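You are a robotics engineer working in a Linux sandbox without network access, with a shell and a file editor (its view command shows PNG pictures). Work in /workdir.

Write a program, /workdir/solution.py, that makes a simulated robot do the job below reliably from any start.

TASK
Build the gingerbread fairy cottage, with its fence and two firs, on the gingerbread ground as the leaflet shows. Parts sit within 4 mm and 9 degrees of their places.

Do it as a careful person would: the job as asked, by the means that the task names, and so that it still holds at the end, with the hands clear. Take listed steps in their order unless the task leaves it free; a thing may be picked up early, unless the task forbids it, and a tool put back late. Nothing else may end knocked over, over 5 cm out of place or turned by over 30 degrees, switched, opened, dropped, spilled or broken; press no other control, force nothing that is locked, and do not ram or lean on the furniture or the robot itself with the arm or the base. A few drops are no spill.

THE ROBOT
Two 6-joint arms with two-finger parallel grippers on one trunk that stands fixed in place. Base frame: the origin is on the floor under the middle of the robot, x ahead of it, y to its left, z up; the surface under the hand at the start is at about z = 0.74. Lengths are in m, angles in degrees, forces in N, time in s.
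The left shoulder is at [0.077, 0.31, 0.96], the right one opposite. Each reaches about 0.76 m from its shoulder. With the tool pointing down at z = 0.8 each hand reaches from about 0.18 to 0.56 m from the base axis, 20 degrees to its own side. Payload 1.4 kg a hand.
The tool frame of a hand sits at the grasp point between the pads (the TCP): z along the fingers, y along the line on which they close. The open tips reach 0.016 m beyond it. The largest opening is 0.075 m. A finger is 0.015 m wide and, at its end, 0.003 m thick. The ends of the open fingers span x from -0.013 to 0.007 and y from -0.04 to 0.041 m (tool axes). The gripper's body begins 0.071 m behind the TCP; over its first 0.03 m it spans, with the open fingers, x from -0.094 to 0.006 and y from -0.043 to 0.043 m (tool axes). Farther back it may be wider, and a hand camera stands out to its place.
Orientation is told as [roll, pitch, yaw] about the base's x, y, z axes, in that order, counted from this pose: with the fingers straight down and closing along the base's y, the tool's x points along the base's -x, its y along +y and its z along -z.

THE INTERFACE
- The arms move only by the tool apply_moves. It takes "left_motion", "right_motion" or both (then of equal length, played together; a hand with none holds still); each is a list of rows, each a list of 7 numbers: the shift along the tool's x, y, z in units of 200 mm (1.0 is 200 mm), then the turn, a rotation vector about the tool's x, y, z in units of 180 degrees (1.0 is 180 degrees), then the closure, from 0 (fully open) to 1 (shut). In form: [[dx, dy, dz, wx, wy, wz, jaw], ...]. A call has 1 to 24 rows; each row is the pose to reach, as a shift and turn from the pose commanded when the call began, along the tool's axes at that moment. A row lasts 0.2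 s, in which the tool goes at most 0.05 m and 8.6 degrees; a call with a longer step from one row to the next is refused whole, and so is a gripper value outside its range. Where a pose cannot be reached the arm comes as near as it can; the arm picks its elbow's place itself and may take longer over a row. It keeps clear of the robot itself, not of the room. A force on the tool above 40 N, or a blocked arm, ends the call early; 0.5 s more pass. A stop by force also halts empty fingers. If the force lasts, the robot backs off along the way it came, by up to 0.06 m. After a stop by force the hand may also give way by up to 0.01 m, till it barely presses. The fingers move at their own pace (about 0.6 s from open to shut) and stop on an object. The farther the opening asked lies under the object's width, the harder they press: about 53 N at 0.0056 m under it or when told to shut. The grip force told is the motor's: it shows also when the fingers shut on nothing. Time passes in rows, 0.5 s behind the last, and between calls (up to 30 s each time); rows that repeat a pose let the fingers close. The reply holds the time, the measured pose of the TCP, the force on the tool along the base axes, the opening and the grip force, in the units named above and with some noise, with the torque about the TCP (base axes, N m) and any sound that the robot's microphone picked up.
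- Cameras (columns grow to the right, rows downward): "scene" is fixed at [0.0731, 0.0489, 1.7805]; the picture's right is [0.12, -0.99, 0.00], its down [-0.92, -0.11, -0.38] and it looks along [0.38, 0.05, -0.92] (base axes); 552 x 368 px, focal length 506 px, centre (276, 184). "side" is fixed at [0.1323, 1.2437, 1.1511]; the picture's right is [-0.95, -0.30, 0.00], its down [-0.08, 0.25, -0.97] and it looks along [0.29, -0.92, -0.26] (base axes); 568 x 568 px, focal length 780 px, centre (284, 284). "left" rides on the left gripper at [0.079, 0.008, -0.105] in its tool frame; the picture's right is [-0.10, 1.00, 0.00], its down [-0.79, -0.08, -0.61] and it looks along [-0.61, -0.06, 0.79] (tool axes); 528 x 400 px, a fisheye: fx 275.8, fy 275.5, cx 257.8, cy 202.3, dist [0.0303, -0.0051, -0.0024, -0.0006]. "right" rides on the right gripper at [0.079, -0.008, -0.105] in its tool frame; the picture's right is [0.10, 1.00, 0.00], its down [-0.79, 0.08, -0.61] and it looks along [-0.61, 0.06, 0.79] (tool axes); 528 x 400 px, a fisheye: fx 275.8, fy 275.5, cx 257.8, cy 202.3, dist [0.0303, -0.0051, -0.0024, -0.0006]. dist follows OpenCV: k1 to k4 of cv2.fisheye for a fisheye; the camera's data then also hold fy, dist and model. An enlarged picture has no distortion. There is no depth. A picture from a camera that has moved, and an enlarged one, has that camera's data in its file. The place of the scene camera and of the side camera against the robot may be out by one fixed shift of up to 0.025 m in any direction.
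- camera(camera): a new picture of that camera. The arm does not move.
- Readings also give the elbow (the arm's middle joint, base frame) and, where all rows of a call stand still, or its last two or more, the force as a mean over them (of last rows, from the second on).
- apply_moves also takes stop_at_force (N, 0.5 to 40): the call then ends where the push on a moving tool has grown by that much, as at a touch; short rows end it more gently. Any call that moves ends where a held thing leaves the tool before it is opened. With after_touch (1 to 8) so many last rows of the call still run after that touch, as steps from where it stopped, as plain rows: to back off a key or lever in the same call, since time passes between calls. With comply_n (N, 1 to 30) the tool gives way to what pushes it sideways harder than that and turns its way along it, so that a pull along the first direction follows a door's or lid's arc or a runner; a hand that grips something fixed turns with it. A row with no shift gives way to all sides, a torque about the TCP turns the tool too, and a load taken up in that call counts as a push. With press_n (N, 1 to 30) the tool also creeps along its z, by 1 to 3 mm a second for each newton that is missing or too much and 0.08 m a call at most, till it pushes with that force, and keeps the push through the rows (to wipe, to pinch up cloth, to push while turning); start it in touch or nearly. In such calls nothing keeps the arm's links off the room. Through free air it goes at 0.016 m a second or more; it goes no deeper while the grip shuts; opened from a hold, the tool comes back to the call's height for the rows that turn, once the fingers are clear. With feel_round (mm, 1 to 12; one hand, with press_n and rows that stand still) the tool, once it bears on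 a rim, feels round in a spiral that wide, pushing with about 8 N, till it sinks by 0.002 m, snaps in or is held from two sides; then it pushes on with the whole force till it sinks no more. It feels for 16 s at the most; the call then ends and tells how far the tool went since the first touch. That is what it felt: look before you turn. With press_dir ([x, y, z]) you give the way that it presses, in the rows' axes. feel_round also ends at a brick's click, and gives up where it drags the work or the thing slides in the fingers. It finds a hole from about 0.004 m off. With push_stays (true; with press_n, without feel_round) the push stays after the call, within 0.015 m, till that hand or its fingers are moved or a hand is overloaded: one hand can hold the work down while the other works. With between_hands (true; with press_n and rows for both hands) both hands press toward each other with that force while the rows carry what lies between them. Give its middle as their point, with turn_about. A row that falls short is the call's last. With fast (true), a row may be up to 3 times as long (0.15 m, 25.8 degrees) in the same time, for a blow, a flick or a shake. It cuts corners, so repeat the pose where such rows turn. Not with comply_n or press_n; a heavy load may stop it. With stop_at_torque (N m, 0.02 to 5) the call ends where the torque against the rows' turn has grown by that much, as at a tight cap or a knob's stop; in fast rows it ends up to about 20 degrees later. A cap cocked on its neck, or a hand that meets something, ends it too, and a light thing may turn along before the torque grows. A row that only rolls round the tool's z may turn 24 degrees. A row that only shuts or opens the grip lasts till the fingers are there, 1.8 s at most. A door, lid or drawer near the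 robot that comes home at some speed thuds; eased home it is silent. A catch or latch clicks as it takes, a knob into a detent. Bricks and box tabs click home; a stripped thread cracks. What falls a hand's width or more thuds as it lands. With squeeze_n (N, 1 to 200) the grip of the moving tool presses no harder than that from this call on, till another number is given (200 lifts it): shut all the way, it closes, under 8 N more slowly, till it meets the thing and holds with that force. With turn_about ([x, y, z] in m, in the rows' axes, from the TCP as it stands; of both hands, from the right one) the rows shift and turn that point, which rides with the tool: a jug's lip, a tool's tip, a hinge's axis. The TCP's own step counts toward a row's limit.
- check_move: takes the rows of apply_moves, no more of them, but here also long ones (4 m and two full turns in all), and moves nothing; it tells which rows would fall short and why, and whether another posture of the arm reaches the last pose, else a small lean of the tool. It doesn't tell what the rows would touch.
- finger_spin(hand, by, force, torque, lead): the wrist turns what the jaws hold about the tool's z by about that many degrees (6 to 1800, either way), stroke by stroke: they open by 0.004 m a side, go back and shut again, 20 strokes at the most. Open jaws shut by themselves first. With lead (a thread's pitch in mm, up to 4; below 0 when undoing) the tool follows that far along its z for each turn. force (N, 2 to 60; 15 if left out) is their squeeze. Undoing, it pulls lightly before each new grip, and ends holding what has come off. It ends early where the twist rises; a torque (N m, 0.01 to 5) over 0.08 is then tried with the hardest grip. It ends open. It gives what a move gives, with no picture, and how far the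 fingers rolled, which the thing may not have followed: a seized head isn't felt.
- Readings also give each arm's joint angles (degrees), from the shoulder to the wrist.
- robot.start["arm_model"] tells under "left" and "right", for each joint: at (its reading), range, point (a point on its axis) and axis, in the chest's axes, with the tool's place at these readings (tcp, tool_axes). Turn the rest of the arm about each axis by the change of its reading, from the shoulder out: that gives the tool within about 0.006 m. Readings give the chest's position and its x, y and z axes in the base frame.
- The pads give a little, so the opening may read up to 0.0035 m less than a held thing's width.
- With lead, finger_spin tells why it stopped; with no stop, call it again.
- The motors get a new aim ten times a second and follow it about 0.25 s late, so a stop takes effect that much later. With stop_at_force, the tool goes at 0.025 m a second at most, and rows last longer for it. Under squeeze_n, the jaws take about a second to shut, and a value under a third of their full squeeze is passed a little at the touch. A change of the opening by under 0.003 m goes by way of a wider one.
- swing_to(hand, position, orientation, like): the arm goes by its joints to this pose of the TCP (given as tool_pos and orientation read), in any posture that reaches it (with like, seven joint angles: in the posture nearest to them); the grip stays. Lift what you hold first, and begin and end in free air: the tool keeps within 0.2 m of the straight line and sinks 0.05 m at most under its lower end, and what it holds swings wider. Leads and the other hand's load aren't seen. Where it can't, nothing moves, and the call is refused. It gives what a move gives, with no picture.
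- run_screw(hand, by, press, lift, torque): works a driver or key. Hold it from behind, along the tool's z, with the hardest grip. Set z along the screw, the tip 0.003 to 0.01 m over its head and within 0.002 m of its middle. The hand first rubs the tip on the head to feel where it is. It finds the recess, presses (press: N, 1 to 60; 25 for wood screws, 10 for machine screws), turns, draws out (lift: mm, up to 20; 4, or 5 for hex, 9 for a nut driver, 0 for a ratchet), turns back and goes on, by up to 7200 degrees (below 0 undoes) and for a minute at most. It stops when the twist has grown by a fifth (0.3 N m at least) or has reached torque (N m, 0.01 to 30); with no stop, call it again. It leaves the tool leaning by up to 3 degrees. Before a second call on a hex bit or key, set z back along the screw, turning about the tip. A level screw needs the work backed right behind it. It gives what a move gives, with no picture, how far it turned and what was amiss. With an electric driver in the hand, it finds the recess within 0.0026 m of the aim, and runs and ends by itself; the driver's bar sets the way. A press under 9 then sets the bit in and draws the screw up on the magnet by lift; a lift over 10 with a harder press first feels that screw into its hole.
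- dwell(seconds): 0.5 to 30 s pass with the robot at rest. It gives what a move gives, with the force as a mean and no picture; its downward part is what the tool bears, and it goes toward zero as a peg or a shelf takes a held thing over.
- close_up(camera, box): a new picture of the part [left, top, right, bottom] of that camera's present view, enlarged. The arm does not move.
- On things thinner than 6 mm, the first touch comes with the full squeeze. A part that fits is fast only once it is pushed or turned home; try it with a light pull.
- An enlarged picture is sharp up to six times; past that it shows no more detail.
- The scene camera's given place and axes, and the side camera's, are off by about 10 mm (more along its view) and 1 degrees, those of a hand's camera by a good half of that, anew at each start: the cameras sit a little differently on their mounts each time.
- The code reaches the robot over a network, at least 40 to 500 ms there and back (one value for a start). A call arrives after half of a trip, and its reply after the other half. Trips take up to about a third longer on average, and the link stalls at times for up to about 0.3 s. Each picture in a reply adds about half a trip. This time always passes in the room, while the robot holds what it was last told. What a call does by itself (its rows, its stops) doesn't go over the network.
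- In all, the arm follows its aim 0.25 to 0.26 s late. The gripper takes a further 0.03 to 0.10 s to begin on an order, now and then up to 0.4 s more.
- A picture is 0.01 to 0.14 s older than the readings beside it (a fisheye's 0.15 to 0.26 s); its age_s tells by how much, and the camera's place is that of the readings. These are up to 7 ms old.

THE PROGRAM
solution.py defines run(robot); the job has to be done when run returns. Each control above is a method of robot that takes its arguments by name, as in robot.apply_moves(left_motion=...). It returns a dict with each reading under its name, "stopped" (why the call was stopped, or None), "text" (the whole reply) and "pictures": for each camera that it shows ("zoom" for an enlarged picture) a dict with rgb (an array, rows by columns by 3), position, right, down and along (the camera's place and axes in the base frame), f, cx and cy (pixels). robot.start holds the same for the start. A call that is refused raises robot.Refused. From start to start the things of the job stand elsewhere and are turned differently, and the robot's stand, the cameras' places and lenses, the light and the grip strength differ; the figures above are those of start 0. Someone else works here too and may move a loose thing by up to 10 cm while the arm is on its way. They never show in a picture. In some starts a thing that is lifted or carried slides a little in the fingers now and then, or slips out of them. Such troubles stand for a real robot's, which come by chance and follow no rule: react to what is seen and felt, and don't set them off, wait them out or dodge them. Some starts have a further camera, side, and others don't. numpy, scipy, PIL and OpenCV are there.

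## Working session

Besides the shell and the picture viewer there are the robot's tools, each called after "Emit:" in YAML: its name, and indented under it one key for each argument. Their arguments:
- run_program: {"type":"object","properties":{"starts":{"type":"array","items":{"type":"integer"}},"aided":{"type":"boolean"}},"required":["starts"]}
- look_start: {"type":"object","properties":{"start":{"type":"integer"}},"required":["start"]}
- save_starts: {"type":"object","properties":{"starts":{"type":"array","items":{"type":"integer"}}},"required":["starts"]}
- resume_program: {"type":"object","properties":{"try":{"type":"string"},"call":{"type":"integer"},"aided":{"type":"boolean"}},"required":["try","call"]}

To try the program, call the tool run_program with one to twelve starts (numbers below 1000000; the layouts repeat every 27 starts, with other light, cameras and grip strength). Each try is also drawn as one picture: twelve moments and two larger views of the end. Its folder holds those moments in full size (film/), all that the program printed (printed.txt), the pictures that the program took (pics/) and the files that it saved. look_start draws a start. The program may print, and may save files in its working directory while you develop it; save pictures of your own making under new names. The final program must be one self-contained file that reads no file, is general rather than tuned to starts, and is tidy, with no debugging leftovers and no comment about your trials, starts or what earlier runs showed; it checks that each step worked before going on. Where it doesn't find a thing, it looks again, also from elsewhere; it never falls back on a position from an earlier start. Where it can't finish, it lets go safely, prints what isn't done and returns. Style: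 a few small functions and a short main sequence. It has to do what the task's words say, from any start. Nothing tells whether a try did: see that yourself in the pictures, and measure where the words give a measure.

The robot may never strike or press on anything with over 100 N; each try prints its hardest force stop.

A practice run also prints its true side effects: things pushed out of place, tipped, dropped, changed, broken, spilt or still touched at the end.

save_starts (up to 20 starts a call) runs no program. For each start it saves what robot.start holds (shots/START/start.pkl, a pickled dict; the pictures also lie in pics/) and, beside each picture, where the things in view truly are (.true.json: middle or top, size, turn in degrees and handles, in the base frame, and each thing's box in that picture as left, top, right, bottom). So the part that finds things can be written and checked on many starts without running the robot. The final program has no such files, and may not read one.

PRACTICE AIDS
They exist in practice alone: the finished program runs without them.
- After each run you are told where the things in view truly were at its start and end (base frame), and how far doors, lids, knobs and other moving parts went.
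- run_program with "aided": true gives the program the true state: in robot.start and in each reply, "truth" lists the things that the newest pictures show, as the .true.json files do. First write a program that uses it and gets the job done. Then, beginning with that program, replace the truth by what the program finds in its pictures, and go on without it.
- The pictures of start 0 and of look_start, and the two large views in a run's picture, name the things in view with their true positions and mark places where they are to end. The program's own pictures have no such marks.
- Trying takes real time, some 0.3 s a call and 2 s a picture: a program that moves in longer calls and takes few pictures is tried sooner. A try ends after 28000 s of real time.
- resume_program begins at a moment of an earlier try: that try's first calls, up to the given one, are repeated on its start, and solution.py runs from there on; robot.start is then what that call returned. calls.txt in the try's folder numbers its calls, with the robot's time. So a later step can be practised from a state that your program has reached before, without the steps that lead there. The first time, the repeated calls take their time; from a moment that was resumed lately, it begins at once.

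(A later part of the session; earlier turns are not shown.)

```bash
cd /workdir; cat src/80_work.py
```

```text
# ---------------------------------------------------------------- handling the parts

def let_go(room, arm, grip):
    """Opens the fingers a little for the part to settle between them, then as far as there is room, and draws them back."""
    arm.load = None
    arm.play([arm.q])
    away = arm.T @ pose(grip.out * (grip.back + 3))
    obstacles = np.r_[room.things(), room.limbs(room.other(arm))]
    roomy = [wide for wide in (15, 19, 28, 38, 50) if keeps_off(hand(wide), np.array([arm.T, away]), obstacles).min() > wide / 8]
    arm.jaws(max(arm.opening, min(grip.width + 4.5, WIDEST)), rows=4)
    if not grip.by_horn:
        arm.jaws(max([grip.opening] + roomy))
    arm.slide(away, pace=0.25, rest=1)


def approach(room, arm, grip, part, views, within=np.eye(4)):
    """Brings the open hand to a part, looks once more and puts the fingers round it. Gives the tool's pose on the part."""
    expected = part.T @ within @ grip.T
    arm.opening = grip.opening
    room.travel(arm, arm.solve(part.T @ within @ grip.away), rest=1)
    if not measure(room, [part], views + [snap(room, arm, part.centre, part.shape.radius + 15)]):
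        raise Trouble(f"the {part.shape.name} is no longer where it was")
    goal, trim = part.T @ within @ grip.T, np.zeros(6)
    if norm(gap(expected, goal) * (1, 1, 1, 1.5, 1.5, 1.5)) > 18:
        raise Trouble(f"the {part.shape.name} has moved")
    arm.slide(goal @ pose(grip.out * grip.back))
    try:
        near = goal @ pose(grip.out * 27 * grip.by_horn)
        arm.slide(near @ pose(grip.out * 12), pace=0.25)
        passed = arm.close_in(near @ pose(grip.out * 10), near, 1.5, trim, 2)
        if grip.by_horn and passed > -3.5:
            passed, _ = arm.stroke(near, goal, 1, trim)
        if passed < -3.5 - grip.by_neck - 3.5 * (put(goal, arm.hand.tips)[:, 2].min() < TABLE + 3):
            raise Trouble(f"something is in the way of the fingers at the {part.shape.name}")
    except Trouble:
        arm.slide(goal @ pose(grip.out * grip.back), pace=0.25)
        raise
    return grip.T @ nudge(gap(goal, arm.T) * (1, 0, 1, 0, 1, 0))


def grasp(room, hold, part, views):
    arm, grip = hold.arm, hold.grip
    held = approach(room, arm, grip, part, views)
    part.squash = np.maximum(part.squash, np.eye(3)[np.abs(held[:3, 1]).argmax()] * max(1.8 / grip.width, 0.04))
    if not arm.clasp(*((12.5, 2) if part.shape is ROLL else (grip.width, 7))):
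        let_go(room, arm, grip)
        raise Trouble(f"the fingers missed the {part.shape.name}")
    arm.load, arm.grasp, part.built = part, held, False


def pick(room, hold, part, views):
    arm, rise = hold.arm, headroom(room, part)
    room.park(room.other(arm))
    grasp(room, hold, part, views)
    arm.slide(shift(z=rise) @ arm.tool(arm.aim), pace=0.25)


def meeting(room, giver, hold):
    """A posture of the giver in which the other arm can take the part over, and its weight does not twist the grip."""
    part, taker = giver.load, hold.arm
    turns = pose(turn=Rotation.random(30000, RANDOM.integers(1000)).as_rotvec(degrees=True))
    turns[::3] = spin(Z, RANDOM.uniform(0, 360, 10000)) @ UPRIGHT
    middles = RANDOM.uniform((260, -120, 860), (500, 160, 1020), (30000, 3))
    poses = pose(middles) @ turns @ pose(-part.shape.middle)
    q = np.array([[arm.solve(poses @ grip.T), arm.solve(poses @ grip.away)] for arm, grip in ((giver, giver.grip), (taker, hold.grip))])
    tool = poses @ giver.grasp
    lever = np.cross(middles - tool[:, :3, 3], tool[:, :3, 1])[:, 2]
    cost = strain(q).max(1).sum(0) + rows_between(giver.q, q[0, 0]) / 20 + rows_between(taker.q, q[1, 0]) / 40 + abs(lever) / 20
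    obstacles = room.things(but=[part])
    for k in np.argsort(cost)[:40]:
        between = norm(giver.balls(q[0, 0, k])[:, None] - taker.balls(q[1, 0, k])).min()
        space = min(room.clearance(giver, q[0, :, k], obstacles).min(), room.clearance(taker, q[1, :, k], obstacles).min())
        if cost[k] < 100 and between > 150 and space > 25:
            return q[0, 0, k]
    raise Trouble("the hands find no place to meet")


def hand_over(room, giver, hold):
    part, taker = giver.load, hold.arm
    room.park(taker)
    room.travel(giver, meeting(room, giver, hold), rest=1)
    views = [snap(room, giver, part.centre, part.shape.radius + 15)]
    if not examine(room, taker, [part], views, least=2):
        raise Trouble(f"the {part.shape.name} cannot be made out in the hand")
    if not takeover(giver.grip, hold, least=1):
        raise Trouble(f"the {part.shape.name} has shifted in the hand")
    grasp(room, hold, part, views)
    let_go(room, giver, giver.grip)


def resting_poses(room, shape, count):
    """Random poses of a part over the table, more or less flat, at no particular height."""
    lying = UPRIGHT @ spin(Z, RANDOM.uniform(0, 360, count)) if shape is ROLL else spin(X, RANDOM.choice((0, 180 * (shape is not ROOF)), count))
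    tilts = RANDOM.normal(size=(count, 3)) * RANDOM.choice((0, 15, 45), (count, 1))
    spots = pose(lifted(RANDOM.uniform(*room.table, (count, 2)), 0), tilts)
    return spots @ spin(Z, RANDOM.uniform(0, 360, count)) @ lying @ pose(-shape.middle)


def onward(room, part):
    """The holds that can take a part from where it lies flat towards its place, with one hand-over at most."""
    goals = landings(room, part, gentle(part.shape))
    if part.shape in (ROOF, ROLL):
        return goals
    steep = [grip for grip in grips(part.shape) if abs(grip.T[2, 2]) > 0.7 and np.abs(put(grip.T, Hand.corners)[:, 2]).min() > 28]
    return [Hold(arm, grip, 0) for arm in room.arms for grip in steep
            if any(goal.grip is grip if goal.arm is arm else takeover(grip, goal) for goal in goals)]


def set_down(room, arm, pull=0 * Z):
    """Lays what a hand holds on the table, clear of all things and of a pull on the ground, if possible handy for its place."""
    part = arm.load
    poses, outline = resting_poses(room, part.shape, 20000), thin(part.shape.cloud, 80)
    points = put(poses, outline)
    lawns = put(pose(np.outer((0, 0.5, 1), pull)) @ room.ground.T, GROUND.cloud).reshape(-1, 3)
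    taken = np.r_[points_on(room.known(but=[part])), room.racks, lawns]
    space, to_board = (KDTree(np.r_[things[:, :2], [(0, 0)]]).query(points[..., :2])[0].min(1) for things in (taken, room.boards))
    poses[:, 2, 3] += TABLE + 3 + 8 * (to_board < 10) - points[..., 2].min(1)
    q = arm.solve(np.stack([poses @ arm.grasp, poses @ arm.grip.away, shift(z=50) @ poses @ arm.grasp], 1))
    cost = strain(q).max(1) + np.ptp(points[..., 2], axis=1) / 4 + rows_between(arm.q, q[:, 0]) / 10 + 15 * (to_board < 30)
    beyond = box_distance(points[..., :2], *room.table).max(1)
    cost += 2 * np.maximum(40 - space, 0) + 100 * (space < 20) + np.interp(beyond, (-50, 0, 30), (0, 25 * (part.shape is ROLL), 110))
    flat = poses if part.shape is not ROLL else poses @ spin(Z, np.degrees(np.arctan2(-poses[:, 2, 0], poses[:, 2, 1])))
    awkward = [strain(hold.arm.solve(np.array([flat, shift(z=40) @ flat]) @ hold.grip.T)).max(0) for hold in thin(onward(room, part), 24)]
    cost -= 5 * np.log1p(30 * np.sum(np.reshape(awkward, (-1, len(cost))) < 1, 0))
    obstacles = room.things(but=[part])
    for k in np.argsort(cost)[:np.sum(cost < 80)]:
        if room.clearance(arm, q[k], obstacles, hand(arm.grip.opening)).min() > 3:
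            room.travel(arm, q[k, 2])
            arm.slide(poses[k] @ arm.grasp, pace=0.25, rest=1)
            return let_go(room, arm, arm.grip)
    raise Trouble(f"no free spot for the {part.shape.name}")


# ---------------------------------------------------------------- bringing things within reach

LEAD = 30  # how far a towing hand's aim runs ahead of it


def tow(room, riders, ways, pull, views):
    """Pulls things over the table, with a finger that is put in or behind the first of them.

    The soft joints are told more and more until they follow, so that the finger keeps its height and does not tip out.
    """
    hold = cheapest(holds(room, riders[0], riders[0].T, pull + LEAD * unit(pull), ways), riders[0])
    arm = hold.arm
    room.park(room.other(arm))
    approach(room, arm, hold.grip, riders[0], views)
    start, trim = arm.T, arm.aim - arm.q
    try:
        for along in np.arange(8, norm(pull) + 48, 12).clip(max=norm(pull)):
            goal = arm.solve(pose(along * unit(pull)) @ start)
            arm.play([np.clip(goal + trim, *LIMITS.T)] * 2)
            trim = np.clip(trim + 0.5 * (goal - arm.q), -12, 12)
            if (arm.T - start)[:3, 3] @ unit(pull) > norm(pull) - 4:
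                break
    finally:
        for part in riders:
            room.found(part, pose((arm.T - start)[:3, 3] * (1, 1, 0)) @ part.T)
        arm.play([arm.q] * 2)
        arm.slide(arm.T @ shift(z=-hold.grip.back), pace=0.25)


def draw_rack_near(room, part):
    """Pulls the rack in which a part stands a little nearer, by the foremost plate in it."""
    riders = [other for other in room.parts if other.racked and norm(other.centre - part.centre) < 180]
    riders.sort(key=lambda other: other.centre[0])
    views, normal = locate(room, riders[0]), riders[0].T[:3, 2] * (1, 1, 0)
    tow(room, riders, [grip for grip in grips(riders[0].shape) if grip.width == 7], -60 * np.sign(normal[0]) * normal, views)
    presumed = riders[0].T
    locate(room, riders[0])
    for other in riders[1:]:
        other.T = pose((riders[0].T - presumed)[:3, 3] * (1, 1, 0)) @ other.T
    room.racks = np.r_[room.racks, points_on(riders)]


def hooks(room, pull):
    """Grips that can shift the ground, with one finger in a slot or behind an edge and the other in the air."""
    way, pins, found = unit(pull) @ room.ground.T[:3, :3], [], []
    for x, y, *halves in RINGS:
        slot, half = shift(x, y) @ spin(Z, 90 * np.argmax(halves)), max(halves) - 17
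        lengthwise = way @ slot[:3, 0]
        pins += [slot @ shift(spot) for spot in (np.linspace(-half, half, 5) if abs(lengthwise) < 0.45 else [half * np.sign(lengthwise)])]
    for heading, half, out in (0, 150, 100), (90, 100, 150), (180, 150, 100), (270, 100, 150):
        edge = spin(Z, heading) @ shift(y=-out - 6)
        pins += [edge @ shift(spot) for spot in range(20 - half, half, 20) if way @ edge[:3, 1] > 0.7]
    for pin in pins:
        cost = abs(np.cross(pin[:3, 3], way)[2]) / 15 - pin[:3, 3] @ way / 40
        for flip, side, lean in grid((0, 180), (1, -1), (-27, -15, 0, 15, 27)):
            T = pin @ spin(Z, flip) @ spin(Y, lean) @ DOWN @ spin(X, 9 * side) @ shift(0, -side * 39, -7)
            found.append(Grip(GROUND, T, WIDEST, cost + (lean / 15) ** 2 - 3 * T[:3, 2] @ way))
    return found


def berth(room, pull, points):
    """How far the points keep from the ground while it is shifted."""
    local = put(inv(pose(np.outer(np.linspace(0.1, 1, 10), pull)) @ room.ground.T), points)
    return box_distance(local[..., :2], (-160, -110), (160, 110)).min(initial=100)


def in_way(room, pull):
    loose = [part for part in room.parts if part.shape in (ROOF, ROLL) and part.on_table]
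    return [part for part in loose if pull.any() and berth(room, pull, points_on([part])) < 10]


def hardship(count):
    """The fewer holds will do, the likelier it is that none is left when things stand a little otherwise."""
    return 8 * np.exp(-count / 2) + HARSH * (count == 0)


def rehearse(room, part, grounds):
    """How hard it would be to put a part in when its turn comes, with the ground at each of the poses."""
    trial, turn = copy.copy(room), room.parts.index(part)
    trial.leaflet, trial.parts = room.leaflet[:0], room.parts[turn:]
    starts = {(hold.arm, hold.grip) for hold in pickups(trial, part, gentle)}
    built = lifted(np.concatenate([room.leaflet[:0]] + [put(other.place, other.shape.cloud) for other in room.parts[:turn]]), 0)
    trial.parts = []

    def possible(place):
        free = [(twin, [grip for grip in gentle(part.shape) if keeps_off(hand(grip.opening), twin @ [grip.T, grip.away], built).min() > 2])
                for twin in twins(part.shape, place)]
        return [{(hold.arm, hold.grip) for twin, ways in free for hold in holds(trial, part, ground @ twin, (part.entry + HOVER) * Z, ways)}
                for ground in grounds]

    costs = []
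    for goals, *stops in zip(*map(possible, [part.place] + spare_places(part, room.parts[:turn]))):
        detours = [6 + hardship(len(starts & stop)) + hardship(len(stop & goals)) for stop in stops] + [10] * (part.shape in (ROOF, ROLL))
        costs.append(40 * (not goals) + hardship(len(goals) / 2) + min([hardship(len(starts & goals))] + detours))
    return np.array(costs)


def toil(room, pull):
    """How much harder than usual it is to get a finger to where it can shift the ground."""
    if not pull.any():
        return 0
    found = holds(room, room.ground, room.ground.T, pull + LEAD * unit(pull), hooks(room, pull))
    return max(min((hold.cost + hold.grip.cost for hold in found), default=60) - 4, 0)


def allowed_pulls(room):
    """The shifts of the ground that table, racks and boards allow, each with what speaks against it."""
    x, y = room.ground.T[:2, 3]
    brink = room.boards[:, 0].min(initial=room.table[0][0] + 35) + 35  # any nearer, and the ground might tip off the table
    to_racks, to_boards = (min(wanted, berth(room, 0 * Z, points) - 2) for wanted, points in ((22, room.racks), (6, room.boards)))
    for pull in grid(np.arange(max(335, brink), max(470, x + 10), 20) - x, np.arange(-160, 161, 20), (0,)):
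        rubs, shoves = (berth(room, pull - short * unit(pull), room.boards) < to_boards for short in (12, 30))
        if norm(pull) > 20 and -50 < y + pull[1] < 160 and berth(room, pull, room.racks) > to_racks and not shoves:
            yield pull, norm(pull) / 100 + 3 * len(in_way(room, pull)) + 3 * rubs + max(brink + 60 - x - pull[0], 0) / 6


def best_pull(room, reluctance):
    """The shift of the ground that makes the rest of the job easiest; none if it gains little."""
    todo, costs = [part for part in room.parts if not part.built], 0
    pulls, drawbacks = map(np.array, zip((0 * Z, -reluctance), *thin(list(allowed_pulls(room)), 700 // (len(todo) + 2))))
    for part in todo[::-1]:  # the ground can be shifted again before each of them
        costs = rehearse(room, part, pose(pulls) @ room.ground.T) + np.minimum(costs, np.min(costs) + 18)
    costs += drawbacks
    return pulls[min([0, *np.argsort(costs)[:12]], key=lambda k: costs[k] + toil(room, pulls[k]))]


def draw_ground(room, pull):
    """Shifts the ground, after laying aside what is in its way."""
    for part in in_way(room, pull):
        views = locate(room, part)
        pick(room, cheapest(pickups(room, part), part), part, views)
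        set_down(room, room.holder(part), pull)
    start, views = room.ground.centre, locate_ground(room)
    if norm(room.ground.centre - start) > 15:
        raise Trouble("the ground has moved")
    tow(room, [room.ground], hooks(room, pull), pull + 8 * unit(pull), views)


def bring_near(room):
    """Pulls the racks and the ground nearer, where the hands could not reach all over them."""
    for attempt in range(6):
        try:
            for arm in room.arms:
                if arm.load:
                    set_down(room, arm)
            if attempt:
                locate_ground(room)
            for part in room.parts:
                if part.racked and part.centre[0] > 500 and not pickups(room, part, gentle):
                    draw_rack_near(room, part)
            pull = best_pull(room, 4 + 5 * attempt ** 0.5)
            if not pull.any():
                return
            draw_ground(room, pull)
        except Trouble as trouble:
            print(f"{trouble}; trying again")


# ---------------------------------------------------------------- putting the parts in

def twin_of(room, part, T):
    """Of a part's place and its twin, the one that is nearer to the pose T."""
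    return min(twins(part.shape, part.place), key=lambda twin: norm(gap(room.ground.T @ twin, T)[3:]))


def offset(room, part, point):
    """How a point of the part lies off its place, and how the part is turned, in the place's axes."""
    off = gap(room.ground.T @ twin_of(room, part, part.T) @ pose(point), part.T @ pose(point))
    off[5] *= part.shape is not ROLL
    return off


def seated(room, part):
    """Whether a part sits well within the limits, or will once it is let go.

    A tab cannot be far out along its slot, nor a plate too deep in it, and the roll finds the ridge's groove by itself.
    """
    off, held = offset(room, part, part.shape.middle), room.holder(part)
    if part.shape not in (ROOF, ROLL):
        off[:2] *= 0.5 if part.place[2, 3] < 0 else 1, 0.5 if held or off[1] < 0 else 1
    elif part.shape is ROLL:
        off[:3] *= (0.7, 0.3, 1.3) if held else (0.4, 0.4, 0.7)
    return norm(off[:3]) < 3 and norm(off[3:]) < 5


def leaning(room, part):
    """Whether a plate has its foot down in its slot, however it leans."""
    off = offset(room, part, (0, 6, 0))
    return part.shape not in (ROOF, ROLL) and norm(off[:3] * (0.5, 1, 0.7)) < 3.5 and norm(off[4:]) < 5 and abs(off[3]) < 30


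def corner_first(part, mouth, end, lift):
    """Poses that put a tab into the mouth of its slot with one corner, draw that to the slot's end and lower the other one."""
    foot = part.shape.prisms[0].loops[0]
    half = foot[foot[:, 1] == 0, 0].max()
    return np.array([mouth @ shift(end * (half + along), -down) @ spin(Z, -end * np.degrees(share * lift / (2 * half))) @ shift(-end * half)
                     for along, down, share in ((-2, 0, 1), (3, 3.5, 1), (4, 3.5, 1), (4, 4.5, 0.6), (3, 5.5, 0.2))])


def start_in(room, arm, part, goal, aside, trim):
    """Dabs a plate lightly at the mouth of its slot, a tab with one corner first, and tells if it went in."""
    mouth, obstacles = shift(z=part.entry) @ goal @ shift(z=aside), room.things(but=[part])

    def merit(way):
        poses = corner_first(part, mouth, *way)
        q = arm.solve(np.r_[shift(z=13) @ poses[:1], poses] @ arm.grasp)
        space = min(room.clearance(arm, q, obstacles, arm.hand).min(), keeps_off(part.shape, poses[:1], obstacles)[0])
        return min(ease(q).min(), 6) + 2 * min(space, 4) + way[1] + way[0] * arm.grasp[0, 3] / 20

    first, *steps = corner_first(part, mouth, *max(grid((1, -1), (5.5, 4, 2.5)), key=merit)) if part.place[2, 3] < 0 else [mouth]
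    above, over, within = (shift(z=height) @ first @ arm.grasp for height in (13, 5, -2.5))
    arm.slide(above)
    arm.close_in(above, over, 1, trim, (1.6, 9, 0.7) if steps else 1.4, inv(arm.grasp))
    arm.play(np.linspace(arm.aim, arm.aim + arm.solve(within) - arm.solve(over), 7)[1:])
    if steps:
        arm.play(arm.solve(np.array(steps) @ arm.grasp) + trim)
    return (mouth - part.T)[2, 3] > 2.5


def push_home(arm, part, goal, trim):
    """Lowers a plate in stages, with a little circling that grows where it sticks. Tells if it got down."""
    height, sway = part.entry - 5, 1.2
    while sway < 5:
        heights = np.linspace(height, max(height - 14, -4), 9)[1:]
        turn = np.arange(8) * np.pi / 2.5
        circling = np.c_[np.cos(turn), np.sin(turn), np.zeros(8)] * sway * np.linspace(1.5, 0, 8)[:, None].clip(0, 1)
        arm.play(arm.solve(goal @ pose(circling[:, [0, 2, 1]] + np.outer(heights, Y)) @ arm.grasp) + trim)
        over = (part.T - goal)[2, 3]
        if heights[-1] == -4 and over < 2:
            return True
        height, sway = (height, sway + 1.8) if over > heights[-1] + 5.9 else (heights[-1], sway)
    return over < 5.5


def lay_on(arm, part, goal, trim):
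    """Lowers a roof into its hooks, or the roll to just over the ridge, where the fingers would meet the roofs."""
    end = shift(z=3 * (part.shape is ROLL)) @ goal @ arm.grasp
    arm.slide(shift(z=part.entry) @ end)
    return arm.close_in(shift(z=part.entry - 1) @ end, end, 2, trim, 1.5) > -2.5


def watch(room, arm, part, wanted=lambda: True):
    """Measures a part and the ground with both cameras."""
    views = [snap(room, each, *scene(room, part)) for each in (room.other(arm), arm)]
    return examine(room, room.other(arm), [part, room.ground], views, 2, wanted)


def insert(room, arm, part, place):
    """Puts the held part into a place, which is told in the ground's frame, while the other hand watches."""
    observer, trim, down = room.other(arm), np.zeros(6), False
    room.park(observer)
    hover = shift(z=part.entry + HOVER) @ room.ground.T @ place @ arm.grasp
    room.travel(arm, arm.solve(hover))
    arm.bound = np.array([hover, room.ground.T @ place @ arm.grasp, room.ground.T @ place @ arm.grip.away])
    try:
        vantage(room, observer, [part, room.ground], *scene(room, part), [(arm.T @ arm.mount)[:3, 3]])
        for aside in 0, 0, 0.8, -0.8, 0, 1.5, -1.5:
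            if not (down and part.shape is ROLL or watch(room, arm, part)):
                raise Trouble(f"the {part.shape.name} cannot be made out over its place")
            goal = room.ground.T @ place
            try:
                if part.shape in (ROOF, ROLL):
                    down = lay_on(arm, part, goal, trim)
                else:
                    down = start_in(room, arm, part, goal, aside, trim) and push_home(arm, part, goal, trim)
                if down:
                    watch(room, arm, part, lambda: seated(room, part))
                if down and seated(room, part):
                    let_go(room, arm, arm.grip)
                    return watch(room, arm, part, lambda: seated(room, part))
            finally:
                if arm.load:
                    arm.slide(shift(z=(hover - arm.tool(arm.aim))[2, 3]) @ arm.tool(arm.aim), pace=0.25, rest=2)
    finally:
        arm.bound = arm.bound[:0]
    raise Trouble(f"the {part.shape.name} does not go in")


def straighten(room, part, views):
    """Sets a leaning plate upright, with fingers that close round it but do not grip it."""
    place = twin_of(room, part, part.T)
    ways = [Grip(part.shape, grip.T, width, grip.cost + 30 / width - grip.T[1, 3] / 15)
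            for grip in grips(part.shape) if grip.width == 7 for width in (20, 38, 60)]
    hold = cheapest(holds(room, Part(part.shape), room.ground.T @ place, 0 * Z, ways), part)
    room.park(room.other(hold.arm))
    approach(room, hold.arm, hold.grip, room.ground, views, within=place)
    for opening in np.linspace(hold.grip.opening, 9.5, 4)[1:]:
        hold.arm.jaws(opening, rows=2)
    part.T = room.ground.T @ place
    let_go(room, hold.arm, Grip(part.shape, hold.grip.T, 7))


def stop_over(room, part, spare):
    """Stands a part in a spare place for a while."""
    place, part.place = part.place, spare
    try:
        build(room, part, attempts=3)
    finally:
        part.place, part.built = place, False


def carry_in(room, part, views, whim):
    """Takes a part up, hands it over as need be and puts it in, or else makes that possible. Tells if it sits."""
    hold = plan(room, part, whim)
    spare = perch(room, part) if hold is None or hold.cost > 16 else None
    if spare is not None:
        return stop_over(room, part, spare)
    if hold is None and (room.holder(part) or landings(room, part, grips(part.shape))) or hold and hold.cost > HARSH and whim < 3:
        if not room.holder(part) and not part.racked and (hold is None or onward(room, part)) and pickups(room, part, gentle):
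            pick(room, cheapest(pickups(room, part, gentle), part), part, views)
        if room.holder(part):
            return set_down(room, room.holder(part))
    if hold is None:
        return bring_near(room)
    if not room.holder(part):
        pick(room, hold, part, views)
    while isinstance(hold.then, Hold):
        hand_over(room, hold.arm, hold.then)
        hold = hold.then
    return insert(room, hold.arm, part, twin_of(room, part, hold.then))


def build(room, part, attempts=10):
    """Brings a part into its place from wherever it is, and tries again where a step does not work."""
    for attempt in range(attempts):
        try:
            if attempt:
                locate_ground(room)
            held = room.holder(part)
            views = [] if held else locate(room, part)
            if not held and not seated(room, part) and leaning(room, part):
                straighten(room, part, views)
            elif not held and seated(room, part) or carry_in(room, part, views, whim=min(attempt, 3)):
                part.built = True
                return
        except Trouble as trouble:
            print(f"{trouble}; trying again")
    raise Trouble(f"the {part.shape.name} could not be put in")


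# ---------------------------------------------------------------- the job

def secure(room, parts):
    """Checks parts that are built in and mends them. One that cannot be mended but is still in stays as it is."""
    for part in parts:
        try:
            build(room, part, attempts=4)
        except Trouble:
            if not part.built:
                raise
            print(f"The {part.shape.name} may not sit well.")


def allot(room):
    """Gives each part its place. Of like parts the nearest goes first, to the place that is farthest from its arm."""
    for shape in dict.fromkeys(part.shape for part in room.parts):
        like = [part for part in room.parts if part.shape is shape]
        shoulder = (60, 300 * room.free_arm(like[0].centre[1]).side)
        places = sorted((item[1:] for step in LEAFLET for item in step if item[0] is shape),
                        key=lambda item: -norm((room.ground.T @ item[0])[:2, 3] - shoulder))
        for part, T, (place, entry) in zip(like, sorted((part.T for part in like), key=lambda T: T[0, 3]), places):
            part.T, part.place, part.entry = T, place, entry


def touches(part, other):
    return part.shape.distance(put(inv(part.place) @ other.place, other.shape.cloud)).min() < 3


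def uppermost(room):
    """The parts that are built in and can still be set right: not the walls, and none that another one but a wall rests on."""
    built = [part for part in room.parts if part.built and part.shape is not WALL]
    return [part for k, part in enumerate(built) if not any(touches(later, part) for later in built[k + 1:])]


def assemble(room):
    """Builds the parts in, in the leaflet's order. Those that a part will rest on are checked before it, and all at the end."""
    for part in room.parts:
        if not part.built:
            if rehearse(room, part, [room.ground.T]) > HARSH + 8:
                bring_near(room)
            secure(room, [other for other in uppermost(room) if touches(part, other)])
            build(room, part)
    secure(room, uppermost(room))


def run(robot):
    room = Room(robot)
    try:
        for arm in room.arms:
            arm.anchor()
            room.park(arm)
        learn_arms(room, glimpse(robot))
        survey(room)
        allot(room)
        bring_near(room)
        assemble(room)
    except Trouble as trouble:
        print(f"Stopped because {trouble}. Not built in:", ", ".join(part.shape.name for part in room.parts if not part.built))
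    for arm in room.arms:
        with contextlib.suppress(Trouble):
            if arm.load:
                set_down(room, arm)
            room.park(arm)
```

```bash
cd /workdir; cat src/40_arm.py
```

```text
# ---------------------------------------------------------------- the arms

LIMITS = np.array([[-148, 173], [-88, 118], [34, 175], [-88, 88], [2, 178], [-118, 118]])
UPPER_ARM, FOREARM, KINK = 264, np.hypot(245, 60), np.arctan2(60, 245)
DOWN = spin(Y, 180)
WIDEST = 75
STICK = np.array([0.6, 1, 1.2, 1, 0.9, 0.9])  # how far each joint's aim has to move before the joint follows
LAG = np.array([0.08, 0.3, 0.1, 0.1, 0.2, 0.12])  # how far a slowly moving joint trails its aim


def chain(side, q):
    """The frames of shoulder, elbow, forearm's end, wrist and tool at the joint angles q."""
    q = np.moveaxis(q, -1, 0)
    shoulder = shift(60, 300 * side, 960) @ spin(Z, -side * q[0]) @ shift(20) @ spin(Y, q[1])
    elbow = shoulder @ shift(z=UPPER_ARM) @ spin(Y, q[2])
    bend = elbow @ shift(-60, 0, 245) @ spin(Y, q[3])
    wrist = bend @ shift(z=74) @ spin(X, side * (90 - q[4]))
    return shoulder, elbow, bend, wrist, wrist @ spin(Z, -side * q[5]) @ shift(44, 0, 166.5)


def joints(side, T):
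    """The joint angles for tool poses; too far a pose gives a straight elbow."""
    x, y, z = np.moveaxis(put(T, np.array([[-44, 0, -166.5]]))[..., 0, :] - (60, 300 * side, 960), -1, 0)
    turn = np.arctan2(y, x)
    R = spin(Z, -np.degrees(turn)) @ T
    pitch = np.arctan2(R[..., 0, 2], R[..., 2, 2]) % (2 * np.pi)
    lean, roll = np.arcsin(-R[..., 1, 2].clip(-1, 1)), np.arctan2(R[..., 1, 0], R[..., 1, 1])
    out, up = np.hypot(x, y) - 20 - 74 * np.sin(pitch), z - 74 * np.cos(pitch)
    fold = np.arccos(((out ** 2 + up ** 2 - UPPER_ARM ** 2 - FOREARM ** 2) / (2 * UPPER_ARM * FOREARM)).clip(-1, 1))
    lift = np.arctan2(out, up) - np.arctan2(FOREARM * np.sin(fold), UPPER_ARM + FOREARM * np.cos(fold))
    angles = -side * turn, lift, fold + KINK, pitch - lift - fold - KINK, np.pi / 2 - side * lean, -side * roll
    return np.degrees(np.stack(angles, -1))


def ease(q):
    """How many degrees the joints keep from their limits."""
    return np.minimum(q - LIMITS[:, 0], LIMITS[:, 1] - q).min(-1)


def box_distance(points, low, high):
    return np.maximum(np.subtract(low, points), points - high).max(-1)


class Hand:
    """The shape of a gripper with its camera, in the tool's frame."""
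    middle, radius, covers = np.array([0, 0, -95]), 135, ()
    corners = np.r_[grid((-97, 7), (-45, 45), (-69, -100)), grid((65, 110), (-25, 25), (-95, -150)),
                    grid((-76, -12), (-32, 32), (-205,))]

    def __init__(self, opening):
        self.opening = opening
        self.tips = grid((-7, 7), (-opening / 2 - 3, opening / 2 + 3), (16,))

    def distance(self, points):
        x, y, z = np.moveaxis(points, -1, 0)
        side, back = np.abs(y) - self.opening / 2, np.interp(z, (-62, -47, -26, 16), (-95, -65, -41, -7))
        finger = np.max([x - 7, 0.75 * (back - x), z - 16, -71 - z, -side, side - 3 - 0.15 * (16 - z)], 0)
        motor = np.max([np.hypot(x + 44, y) - 32, z + 100, -205 - z], 0)
        boxes = [box_distance(points, *ends) for ends in (((-97, -45, -100), (7, 45, -69)),
                 ((65, -25, -150), (110, 25, -95)), ((-44, -15, -145), (65, 15, -120)))]
        return np.min([finger, motor, *boxes], 0)

    def cloud(self):
        points = grid(np.arange(-97, 112, 8), np.arange(-56, 57, 8), np.arange(-200, 17, 8))
        fingers = grid((-6, 6), (-self.opening / 2 - 2, self.opening / 2 + 2), np.arange(16, -40, -5))
        return np.r_[points[np.abs(self.distance(points) + 3) < 4], self.tips, fingers]


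@functools.cache
def hand(opening):
    return Hand(opening)


def camera_pose(picture):
    T = pose(np.multiply(picture["position"], 1000))
    T[:3, :3] = Rotation.from_matrix(np.transpose([picture[k] for k in ("right", "down", "along")])).as_matrix()
    return T


class Arm:
    """One arm. q is what its motors read and aim is what they were last told; T is where the tool truly is."""

    def __init__(self, robot, name):
        self.robot, self.name, self.side = robot, name, 1 if name == "left" else -1
        self.offset, self.base, self.cast = np.zeros(6), np.eye(4), np.zeros(2)
        self.load = self.grasp = None
        self.bound = np.zeros((0, 4, 4))  # poses of the tool that it is about to take
        self.read(robot.start)
        self.aim, self.opening = self.q, self.width
        self.lens = robot.start["pictures"][name]
        self.mount = self.told_mount = inv(self.T) @ camera_pose(self.lens)

    def told(self, q):
        return chain(self.side, q)[-1]

    def tool(self, q):
        return self.base @ self.told(q + self.offset)

    def solve(self, T):
        return joints(self.side, inv(self.base) @ T) - self.offset

    @property
    def T(self):
        return self.tool(self.q)

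    @property
    def hand(self):
        return hand(round(max(self.opening, self.width)))

    @property
    def grip(self):
        return Grip(self.load.shape, self.grasp, max(self.width + 1, 7), gap=6)

    def balls(self, q):
        """The middles of balls of 50 mm radius that cover the links."""
        _, elbow, bend, wrist, _ = (self.base @ link for link in chain(self.side, q + self.offset))
        return np.concatenate([put(elbow, np.array([[0, 0, -90], [0, 0, 0], [-60, 0, 70], [-60, 0, 150]])),
                               put(bend, np.array([[0, 0, 0], [-60, 0, 74]])), put(wrist, np.zeros((1, 3)))], -2)

    def call(self, control, **arguments):
        try:
            return getattr(self.robot, control)(**arguments)
        except self.robot.Refused as refusal:
            raise Trouble(f"the {self.name} arm refused: {refusal}") from refusal

    def read(self, reply):
        told = pose(np.multiply(reply[self.name + "_tool_pos"], 1000))
        told[:3, :3] = Rotation.from_euler("xyz", reply[self.name + "_orientation"], degrees=True).as_matrix()
        self.note(told @ DOWN)
        self.width, self.squeeze = reply[self.name + "_width"] * 1000, reply[self.name + "_finger_force"]

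    def note(self, told):
        self.q = joints(self.side, told)
        if self.load:
            self.load.T = self.T @ inv(self.grasp)

    def anchor(self):
        """Tells the arm to stay where it is, so that its aim is known."""
        self.aim, T = self.q, self.told(self.q)
        angles = Rotation.from_matrix((T @ inv(DOWN))[:3, :3]).as_euler("xyz", degrees=True)
        self.read(self.call("swing_to", hand=self.name, position=(T[:3, 3] / 1000).tolist(), orientation=angles.tolist()))

    def effort(self, path):
        """How much of a row each step from the present aim along the joint angles takes at full pace."""
        path = np.r_[[self.aim], path]
        T = self.told(path)
        steps = gap(T[:-1], T[1:])
        return np.max([norm(steps[:, :3]) / 46, norm(steps[:, 3:]) / 8, np.abs(np.diff(path, axis=0)).max(1) / 12], 0)

    def play(self, path, **options):
        """Plays joint angles, one set to a row unless the step is too long."""
        path = np.concatenate([np.linspace(a, b, int(0.96 * rows) + 2)[1:] for a, b, rows in zip([self.aim, *path], path, self.effort(path))])
        for part in np.array_split(path, -(-len(path) // 24)):
            steps = gap(self.told(self.aim), self.told(part)) / (200, 200, 200, 180, 180, 180)
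            rows = np.c_[steps, np.full(len(steps), np.clip(1 - self.opening / WIDEST, 0, 1))]
            reply = self.call("apply_moves", **{self.name + "_motion": rows.tolist()}, **options)
            self.aim = part[-1]
            self.read(reply)
            halted = reply["stopped"] or next((key for key in reply if "out of reach" in key), None)
            if halted:
                self.read(self.call("dwell", seconds=2))
                self.anchor()
            if self.load and self.squeeze < (1 if halted else 0.4):
                lost, self.load = self.load, None
                raise Trouble(f"the {lost.shape.name} slipped out of the {self.name} hand")
            if halted:
                raise Trouble(f"the {self.name} arm was stopped: {halted}")

    def follow(self, path, pace=1.0, rest=0):
        """Goes along close-set joint angles, starting and ending gently."""
        marks = np.r_[0, np.cumsum(self.effort(path) + 1e-9)]
        rows = np.cumsum([0.5] + [1] * int(marks[-1] / pace) + [0.5] + [0] * rest)
        self.play(np.transpose([np.interp(rows / rows[-1] * marks[-1], marks, column) for column in np.r_[[self.aim], path].T]))

    def slide(self, T, pace=0.6, rest=0):
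        """Takes the tool straight to the pose, or as far as the joints allow."""
        start = self.tool(self.aim)
        path = self.solve(start @ nudge(np.linspace(0, gap(start, T), 12)))
        possible = np.logical_and.accumulate(ease(path) >= min(ease(self.aim) - 0.1, 0))
        self.follow(path[possible], pace, rest)
        if not possible.all():
            raise Trouble(f"the {self.name} arm is at the end of its reach")

    def stroke(self, start, end, beyond, trim):
        """Goes slowly from start to end and some mm beyond, so that every joint arrives with its friction taken up.

        trim is added to the joints' aim. Gives how far beyond the end the tool got, and the joints' miss apart from that.
        """
        way = unit(end[:3, 3] - start[:3, 3])
        first, last, far = self.solve(np.array([start, end, pose(way * beyond) @ end]))
        sense = np.where(last - first > -0.02, 1, -1)
        first -= sense * np.maximum(0, STICK - 0.6 * np.abs(last - first))
        self.play(np.r_[[first], np.linspace(first, last, 8), np.linspace(last, far, 4)[1:]] + sense * LAG + trim)
        passed = way @ (self.T - end)[:3, 3]
        return passed, self.solve(pose(way * passed) @ end) - self.q

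    def close_in(self, start, end, beyond, trim, leeway, point=np.eye(4)):
        """Repeats a stroke and mends the trim, until a point that rides with the tool arrives within the leeway of its line."""
        for _ in range(4):
            passed, miss = self.stroke(start, end, beyond, trim)
            if passed > -1.5 and norm(gap(self.tool(self.q + miss) @ point, self.T @ point)[:3] / leeway) < 1:
                break
            trim += 0.75 * miss
        return passed

    def jaws(self, opening, rows=1):
        self.opening = opening
        self.play([self.aim] * rows)

    def clasp(self, width, force):
        """Shuts the fingers gently and only a little beyond the width, for the parts crush. Tells if they hold something.

        Where a part yields under them, the call ends early and is repeated.
        """
        for opening in width - 3, width - 3.6:
            self.opening = opening
            for _ in range(3):
                with contextlib.suppress(Trouble):
                    self.play([self.aim] * 10, squeeze_n=force)
                    break
            if self.squeeze > 0.3 * force:
                return self.width < width + 3
            self.jaws(width + 6)
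        return False

    def photo(self, target, radius):
        """An enlarged picture of a ball of space."""
        x, y, z = put(inv(self.T @ self.mount), target[None])[0]
        size = np.array(self.lens["rgb"].shape[1::-1])
        spot = self.lens["f"] * np.arctan2(np.hypot(x, y), z) * unit(np.array([x, y])) + (self.lens["cx"], self.lens["cy"])
        half = np.clip(self.lens["f"] * np.arctan2(radius, norm(np.array([x, y, z]))), 40, 190)
        spot = spot.clip(half, size - half)
        box = np.r_[spot - half, spot + half].round().tolist()
        picture = self.call("close_up", camera=self.name, box=box)["pictures"]["zoom"]
        self.note(camera_pose(picture) @ inv(self.told_mount))
        return picture
```

```bash
cd /workdir; cat src/70_grips.py; cat src/25_parts.py
```

```text
# ---------------------------------------------------------------- choosing grips

HOVER = 13  # how far a part waits over the first thing that it will meet
HARSH = 32  # the cost of a way to handle a part that may well harm it
ROUND_ABOUT = {0: 4, -13: 4, 13: 4, -25: 1.5, 25: 1.5}  # leans round the roll, and how far past its axis the fingers then reach


class Grip:
    """A pose of the tool on a shape, with the width held there and how awkward it is.

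    Before it grips and after it lets go, the hand has the given opening and stands back:
    along its fingers, or up the plate where it holds that by the neck.
    """

    def __init__(self, shape, T, width, cost=0.0, gap=12):
        self.T, self.width, self.cost = T, width, cost
        self.by_neck = bool(shape.necks) and abs(T[0, 1]) > 0.9 and T[1, 2] < -0.57
        self.by_horn = self.by_neck and abs(T[0, 3]) > 50  # one finger is then in the gable's slot, with little play
        self.opening = min(round(width) + (6 if self.by_horn else gap), WIDEST)
        x, y, z = put(inv(T), shape.cloud).T
        self.out = T[1, :3] if self.by_neck else -Z
        between = (np.abs(x) < 12) & (np.abs(y) < self.opening / 2 + 5)
        self.back = 30 + 8 * self.by_horn if self.by_neck else 26 - z[between].min(initial=-6)
        self.away = T @ pose(self.out * self.back)


def twins(shape, place):
    """A place, and the same with the part turned about."""
    both = [place, place @ spin(Z if shape is ROOF else Y, 180)]
    return [T @ spin(Z, angle) for T in both for angle in ROUND_ABOUT] if shape is ROLL else both


def crowds(shape):
    """For each way in which a shape is built in: the obstacles that stand close by then, in the shape's frame."""
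    items = [item for step in LEAFLET for item in step]
    for k, (other, place, _) in enumerate(items):
        for twin in twins(shape, place) if other is shape and shape in (WALL, DOOR, POINT) else ():
            points = put(inv(twin), np.concatenate([put(T, built.cloud) for built, T, _ in items[:k]]))
            yield lifted(points[(shape.distance(points) < 45) & (points[:, 1] > 25)], 0)


def face_grips(shape):
    """Fingers on both faces of a plate: for each direction the best few, and the best that fit among its neighbours.

    They cost more than grips on the edges, for they dent the plate, and a dented gable or fir stands askew.
    """
    body, found, neighbours = shape.prisms[0], [], list(crowds(shape))[:2]
    x, y = (grid(np.arange(-72, 73, 3), np.arange(-66, 67, 3)) + shape.middle[:2]).T
    for angle in -120, -105, -90, -75, -60, *range(-48, 49, 8), 60, 75, 90, 105, 120:
        poses = pose(np.c_[x, y, 0 * x]) @ spin(Z, angle) @ spin(X, 90) @ shift(z=-8)
        cover = (body.rim(put(poses, grid((-6, -3, 0, 3, 6), (0,), (1, 5, 9, 13)))) < -0.5).mean(1)
        poses, cover = poses[cover > 0.6], cover[cover > 0.6]
        behind_tips = np.arange(0, 120, 2)
        depth = ((body.rim(put(poses, grid((0,), (0,), 16 - behind_tips))) < 0) * behind_tips).max(1)
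        aside = np.abs(put(inv(poses), shape.middle[None])[:, 0, 0])
        cost = (angle / 50) ** 2 + aside / 25 + 4 * (1 - cover) + np.abs(depth - 22) / 12
        order = np.argsort(cost)
        order = order[depth[order] < 45]
        for flipped in poses, poses @ spin(Z, 180):
            free = order[keeps_off(hand(7), flipped[order], lifted(thin(shape.cloud, 120), 0)) > -0.1]
            chosen = []
            for k in free:
                if len(chosen) < 3 and all(norm((poses[k] - poses[j])[:3, 3]) > 15 for j in chosen):
                    chosen.append(k)
            for crowd in neighbours if len(free) and abs(angle) < 70 else ():
                space = keeps_off(hand(19), flipped[free], crowd)
                chosen += [free[np.argmin(cost[free] + 10 / np.maximum(space, 0.1))]] * int(space.max() > 3)
            found += [Grip(shape, flipped[k], 7, cost[k] + (4 if shape in (WALL, FENCE, DOOR) else HARSH)) for k in set(chosen)]
    return found


def crosswise_grips(shape, centre, width, depth, leans, cost, gap=12):
    """Fingers that close along y of the centre, come down its z and reach depth beyond it with their lower corner."""
    poses = {lean: spin(Y, lean) @ DOWN @ shift(z=depth - 16 - 5 * abs(np.tan(np.radians(lean)))) for lean in leans}
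    return [Grip(shape, centre @ spin(Z, flip) @ T, width, cost + (lean / 35) ** 2, gap) for lean, T in poses.items() for flip in (0, 180)]


def neck_grips(shape, x, y, width):
    """Fingers that come from the top on two edges of a plate, with their lower corner in the middle of the edge."""
    centre = shift(x, y) @ spin(X, -90)
    poses = {lean: spin(Y, lean) @ DOWN @ shift(np.clip(lean / 5, -6, 6), 0, -16) for lean in range(-45, 46, 9)}
    return [Grip(shape, centre @ spin(Z, flip) @ T, width, (lean / 35) ** 2) for lean, T in poses.items() for flip in (90, -90)]


@functools.cache
def grips(shape):
    """All ways to hold a shape."""
    if shape is ROLL:
        return [grip for along in (-40, -20, 0, 20, 40) for angle, depth in ROUND_ABOUT.items() for grip in crosswise_grips(
            shape, shift(z=along) @ spin(Z, angle) @ spin(X, -90) @ spin(Z, 90), 13, depth, range(-45, 46, 15),
            abs(along) / 25 + (angle / 12) ** 2)]
    if shape is ROOF:
        return [grip for heading in range(0, 180, 15) for grip in crosswise_grips(
            shape, shift(z=11) @ spin(Z, heading), 18, 5.5, (-41, -33, -24, -12, 0, 12, 24, 33, 41), abs(np.sin(np.radians(heading))))]
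    found = face_grips(shape)
    for x, y, heading, width in shape.spans:
        for centre in shift(x, y) @ spin(X, np.array([0, 180])) @ spin(Z, heading + 90):
            cramped = shape.distance(put(centre, np.outer((1, -1), Y) * (width / 2 + 12))).min() < 0
            found += crosswise_grips(shape, centre, width, 2.5, (-40, -32, -16, 0, 16, 32, 40), 2 + cramped, 7 if cramped else 12)
    return found + [grip for neck in shape.necks for grip in neck_grips(shape, *neck)]


def gentle(shape):
    return [grip for grip in grips(shape) if grip.cost < HARSH]


class Hold:
    """An arm with a grip, and what follows: a place to put the part in, or the hold that takes it over."""

    def __init__(self, arm, grip, cost, then=None):
        self.arm, self.grip, self.cost, self.then = arm, grip, cost, then


def strain(q):
    """How awkward joint angles are; a posture that will not do counts a hundred."""
    slack = np.minimum(ease(q), 80 - np.abs(q[..., 4] - 90))
    return np.where(slack > 3, 8 / np.maximum(slack, 3), 100)


def holds(room, part, T, move, ways):
    """The holds that can take or leave a part at the pose T, and move it from there by that shift."""
    riders = [other for other in room.parts if other.built and part is room.ground]
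    obstacles = [room.things(but=[part])] * 2 + [room.things(but=[part, *riders])] * 2
    points, found = put(T, part.shape.cloud), []
    lowest = points[:, 2].min() + (15 if np.ptp(points[:, 2]) > 45 and part.shape is not ROOF else 0)
    for opening in sorted({grip.opening for grip in ways}):
        alike = [grip for grip in ways if grip.opening == opening]
        tool, away = T @ [grip.T for grip in alike], T @ [grip.away for grip in alike]
        too_low = put(tool, hand(opening).tips)[..., 2].min(1) < lowest - 2
        for arm in room.arms:
            q = arm.solve(np.stack([tool, away, pose(move / 2) @ tool, pose(move) @ tool], 1))
            effort = strain(q).max(1) + 100 * too_low
            chosen = np.nonzero(effort < 100)[0]
            if len(chosen):
                spaces = np.min([room.clearance(arm, q[chosen, k], obstacles[k], hand(opening)) for k in range(4)], 0)
                found += [Hold(arm, alike[k], effort[k] + 10 / space, T) for k, space in zip(chosen, spaces) if space > 2]
    return found


def cheapest(found, part):
    """The best of the holds, with more chance each time, so that one which fails is not tried for ever."""
    if not found:
        raise Trouble(f"no hand can get at the {part.shape.name}")
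    part.whim = min(part.whim + 0.7, 4)
    return min(found, key=lambda hold: hold.cost + hold.grip.cost + part.whim * RANDOM.random())


def takeover(grip, goal, least=5):
    """What it costs to hand a part over from a grip to the goal's.

    None where the hands would come too near, or squeeze it the same way, which crushes it.
    """
    between = inv(grip.T) @ goal.grip.T
    space = abs(between[1, 1]) < 0.6 and hand(grip.opening).distance(put(between, hand(goal.grip.opening).cloud)).min()
    return 4.5 + between[2, 2] + 12 / space if space > least else None


def headroom(room, part):
    """How far a part has to be raised to come free."""
    heights = np.arange(5, 100, 5)
    space = keeps_off(part.shape, pose(np.outer(heights, Z)) @ part.T, room.things(but=[part]))
    if part.built and space.min() < -2.5:
        raise Trouble(f"another part rests on the {part.shape.name}")
    return max(35, heights[space < 3].max(initial=0) + 10)


def pickups(room, part, kind=grips):
    return holds(room, part, part.T, headroom(room, part) * Z, kind(part.shape))


def landings(room, part, ways):
    """The holds that can put a part in its place."""
    return [hold for twin in twins(part.shape, part.place) for hold in holds(room, part, room.ground.T @ twin, (part.entry + HOVER) * Z, ways)]


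def plan(room, part, whim=0):
    """The first of the holds that bring a part to its place, or None. whim adds chance, and weighs against the present grip."""
    holder, plans = room.holder(part), []
    own = [holder.grip] if holder else []
    starts = {(hold.arm, hold.grip): hold.cost for hold in ([Hold(holder, own[0], 0)] if holder else pickups(room, part))}
    ways = grips(part.shape) + own
    goals = landings(room, part, ways)
    for goal in goals:
        goal.cost += 4 * whim * (goal.grip in own)
    for swaps in range(3):
        for goal in goals:
            goal.cost += goal.grip.cost + whim * RANDOM.random()
        plans += [(goal.cost + starts[goal.arm, goal.grip], goal) for goal in goals if (goal.arm, goal.grip) in starts]
        if swaps == 2 or not starts or part.shape in (ROOF, ROLL) or any(cost < 14 + 12 * swaps for cost, _ in plans):
            return min(plans, key=lambda item: item[0], default=(0, None))[1]
        best = {(goal.arm, goal.grip): goal for goal in sorted(goals, key=lambda goal: -goal.cost) if goal.grip not in own}
        takers, goals = sorted(best.values(), key=lambda goal: goal.cost), []
        for arm in room.arms:
            others = [goal for goal in takers if goal.arm is not arm]
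            for grip in ways:
                choice = others[:10] + thin(others[10:], 60 if (arm, grip) in starts else 12)
                options = [(cost + goal.cost, k) for k, goal in enumerate(choice) if (cost := takeover(grip, goal))]
                if options:
                    goals.append(Hold(arm, grip, min(options)[0], choice[min(options)[1]]))


def spare_places(part, built):
    """The places of firs that are still free, if the part can stand in them."""
    host, taken = {DOOR: FORK, FORK: FORK, POINT: POINT}.get(part.shape), [other.place for other in (part, *built)]
    return [place for step in LEAFLET for shape, place, _ in step if shape is host and not any(place is other for other in taken)]


def perch(room, part):
    """A spare place where one arm can stand a part and the other can take it on to its own place, or None."""
    ways, standing, before = [], copy.copy(part), part.place
    for place in spare_places(part, [other for other in room.parts if other.built]):
        standing.T, part.place = room.ground.T @ place, place
        legs = plan(room, part), plan(room, standing)
        ways += [(legs[0].cost + legs[1].cost, place)] if all(legs) else []
    part.place = before
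    return min((way for way in ways if way[0] < 24), key=lambda way: way[0], default=(0, None))[1]


BEAD = 0.5  # height of an icing line's middle over its face
GABLE = mirrored((58, 0), (58, 29.5), (72, 47.6), (78, 64.4), (72.8, 69.5), (66.4, 63.1), (46.9, 82.6), (46.9, 40.6),
                 (37.6, 40.6), (37.6, 84), (35, 94.5), (0, 129.6))
GABLE_ICING = [[(-32.5, 90), (0, 122.5), (32.5, 90)], scallops(-30, 30, 84, 4, 5)]
HORNS = [(-62.5, 59, 31), (62.5, 59, 31)]  # from a gable's slot to the tip of its hook
DOORWAY_GABLE = Shape("doorway gable", [Prism("ginger", GABLE, [[(15.2, 14.3), (-15.2, 14.3), *arc(0, 46.6, 15.2, 180, 0, 6)]])],
                      GABLE_ICING + [[(18, 11.7), (-18, 11.7), *arc(0, 47, 18, 180, 0, 6), (18, 11.7)]],
                      spans=[(0, 7, 90, 14), (26.2, 50, 0, 23), (-26.2, 50, 0, 23)], necks=HORNS)
WINDOW_GABLE = Shape("window gable", [Prism("ginger", GABLE, [arc(0, 52, 12.7, 360, 30, 11)])],
                     GABLE_ICING + [arc(0, 52, 15, 0, 360, 12)], spans=[(0, 21, 90, 42), (24.6, 52, 0, 26), (-24.6, 52, 0, 26)], necks=HORNS)
WALL = Shape("wall", [Prism("ginger", mirrored((34, 0), (35.7, 1.7), (35.7, 30.8), (44.7, 30.8), (44.7, 1.7), (46.4, 0), (58, 0), (58, 60)))],
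             [frame(0, 33.2, 14, 12.2), [(0, 21), (0, 45.4)], [(-14, 33.2), (14, 33.2)], scallops(-32, 32, 56.7, 4, 5.2)],
             spans=[(x, 30, 90, 60) for x in (-20, 0, 20)])
DOOR = Shape("door", [Prism("red", [(-15, 0), (15, 0), *arc(0, 42.6, 15, 0, 180, 6)])],
             [[(-10.2, 16.5), (10.2, 16.5), *arc(0, 42.9, 10.2, 0, 180, 6), (-10.2, 16.5)]],
             spans=[(0, 14, 0, 30), (0, 34, 0, 30)], necks=[(0, 29, 30)], step=1.5)
FENCE = Shape("fence", [Prism("ginger", mirrored((45, 0), (45, 39), (36, 50), (27, 39), (18, 50), (9, 39), (0, 50)))],
              [[(x, 15), (x, 41)] for x in range(-36, 37, 18)] + [[(-42, 31.7), (42, 31.7)]],
              spans=[(x, 25, 90, 50) for x in (-18, 0, 18)])
FORK = Shape("forked fir half", [Prism("fir", mirrored((24, 0), (24, 12), *tiers(12), (10.7, 84), (6.6, 84), (4.6, 82), (4.6, 47.4)))],
             snow(12), spans=[(0, 43, 0, 56), (0, 69, 0, 38), (0, 4, 0, 48)], necks=[(0, 61, 38)])
POINT = Shape("pointed fir half", [Prism("fir", mirrored((4.6, 37.2), (4.6, 2), (6.6, 0), *tiers(0), (0, 92)))],
              snow(0) + [scallops(-11, 11, 68.8, 2, 5.2)], spans=[(0, 31, 0, 56), (0, 57, 0, 38)], necks=[(0, 49, 38)])
ROOF = Shape("roof", [Prism("cocoa", frame(0, 0, 46, 60)[:4]), Prism("red", arc(0, 0, 8.8, 0, 345, 23), low=3.5, high=18)],
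             lattice(), step=4, faces=(1,))
ROLL = Shape("ridge roll", [Prism("wafer", arc(0, 0, 6.5, 0, 345, 23), low=-60, high=60)], covers=[])
RINGS = [(-55, 65, 61, 6), (-55, -15, 61, 6), (-76, -41, 6, 18), (0, -80, 48, 6), (95, 52, 27, 6), (98, -45, 27, 6)]
GROUND = Shape("ground", [Prism("lawn", [corner for k, (x, y) in enumerate(frame(0, 0, 140, 90)[:4])
                                         for corner in arc(x, y, 10, 90 * k - 90, 90 * k, 2)], low=-15.5, high=0)],
               [frame(*ring) for ring in RINGS], step=4, faces=(1,),
               covers=[lifted(frame(0, 0, 166, 116) + frame(0, 0, 146, 96), -19)])

# The leaflet: each part, its place on the ground, and how far above that place it first meets something.
UPRIGHT, CROSSWISE = spin(X, 90), spin(Z, 90) @ spin(X, 90)
LEAFLET = [
    [(DOORWAY_GABLE, shift(-55, -15, -12) @ UPRIGHT, 12), (WINDOW_GABLE, shift(-55, 65, -12) @ UPRIGHT, 12)],
    [(WALL, shift(x, 25, 0) @ CROSSWISE, 80) for x in (-96.2, -13.8)],
    [(FENCE, shift(0, -80, -12) @ UPRIGHT, 12), (DOOR, shift(-76, -41, -12) @ CROSSWISE, 12)],
    [(ROOF, shift(-55 + 36 * side, 25, 86.8) @ spin(Y, 45 * side), 10) for side in (-1, 1)],
    [(ROLL, shift(-55, 25, 125) @ UPRIGHT, 12)],
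    [(FORK, shift(x, y, -12) @ UPRIGHT, 12) for x, y, _, _ in RINGS[4:]],
    [(POINT, shift(x, y, 0) @ CROSSWISE, 72) for x, y, _, _ in RINGS[4:]]]
```

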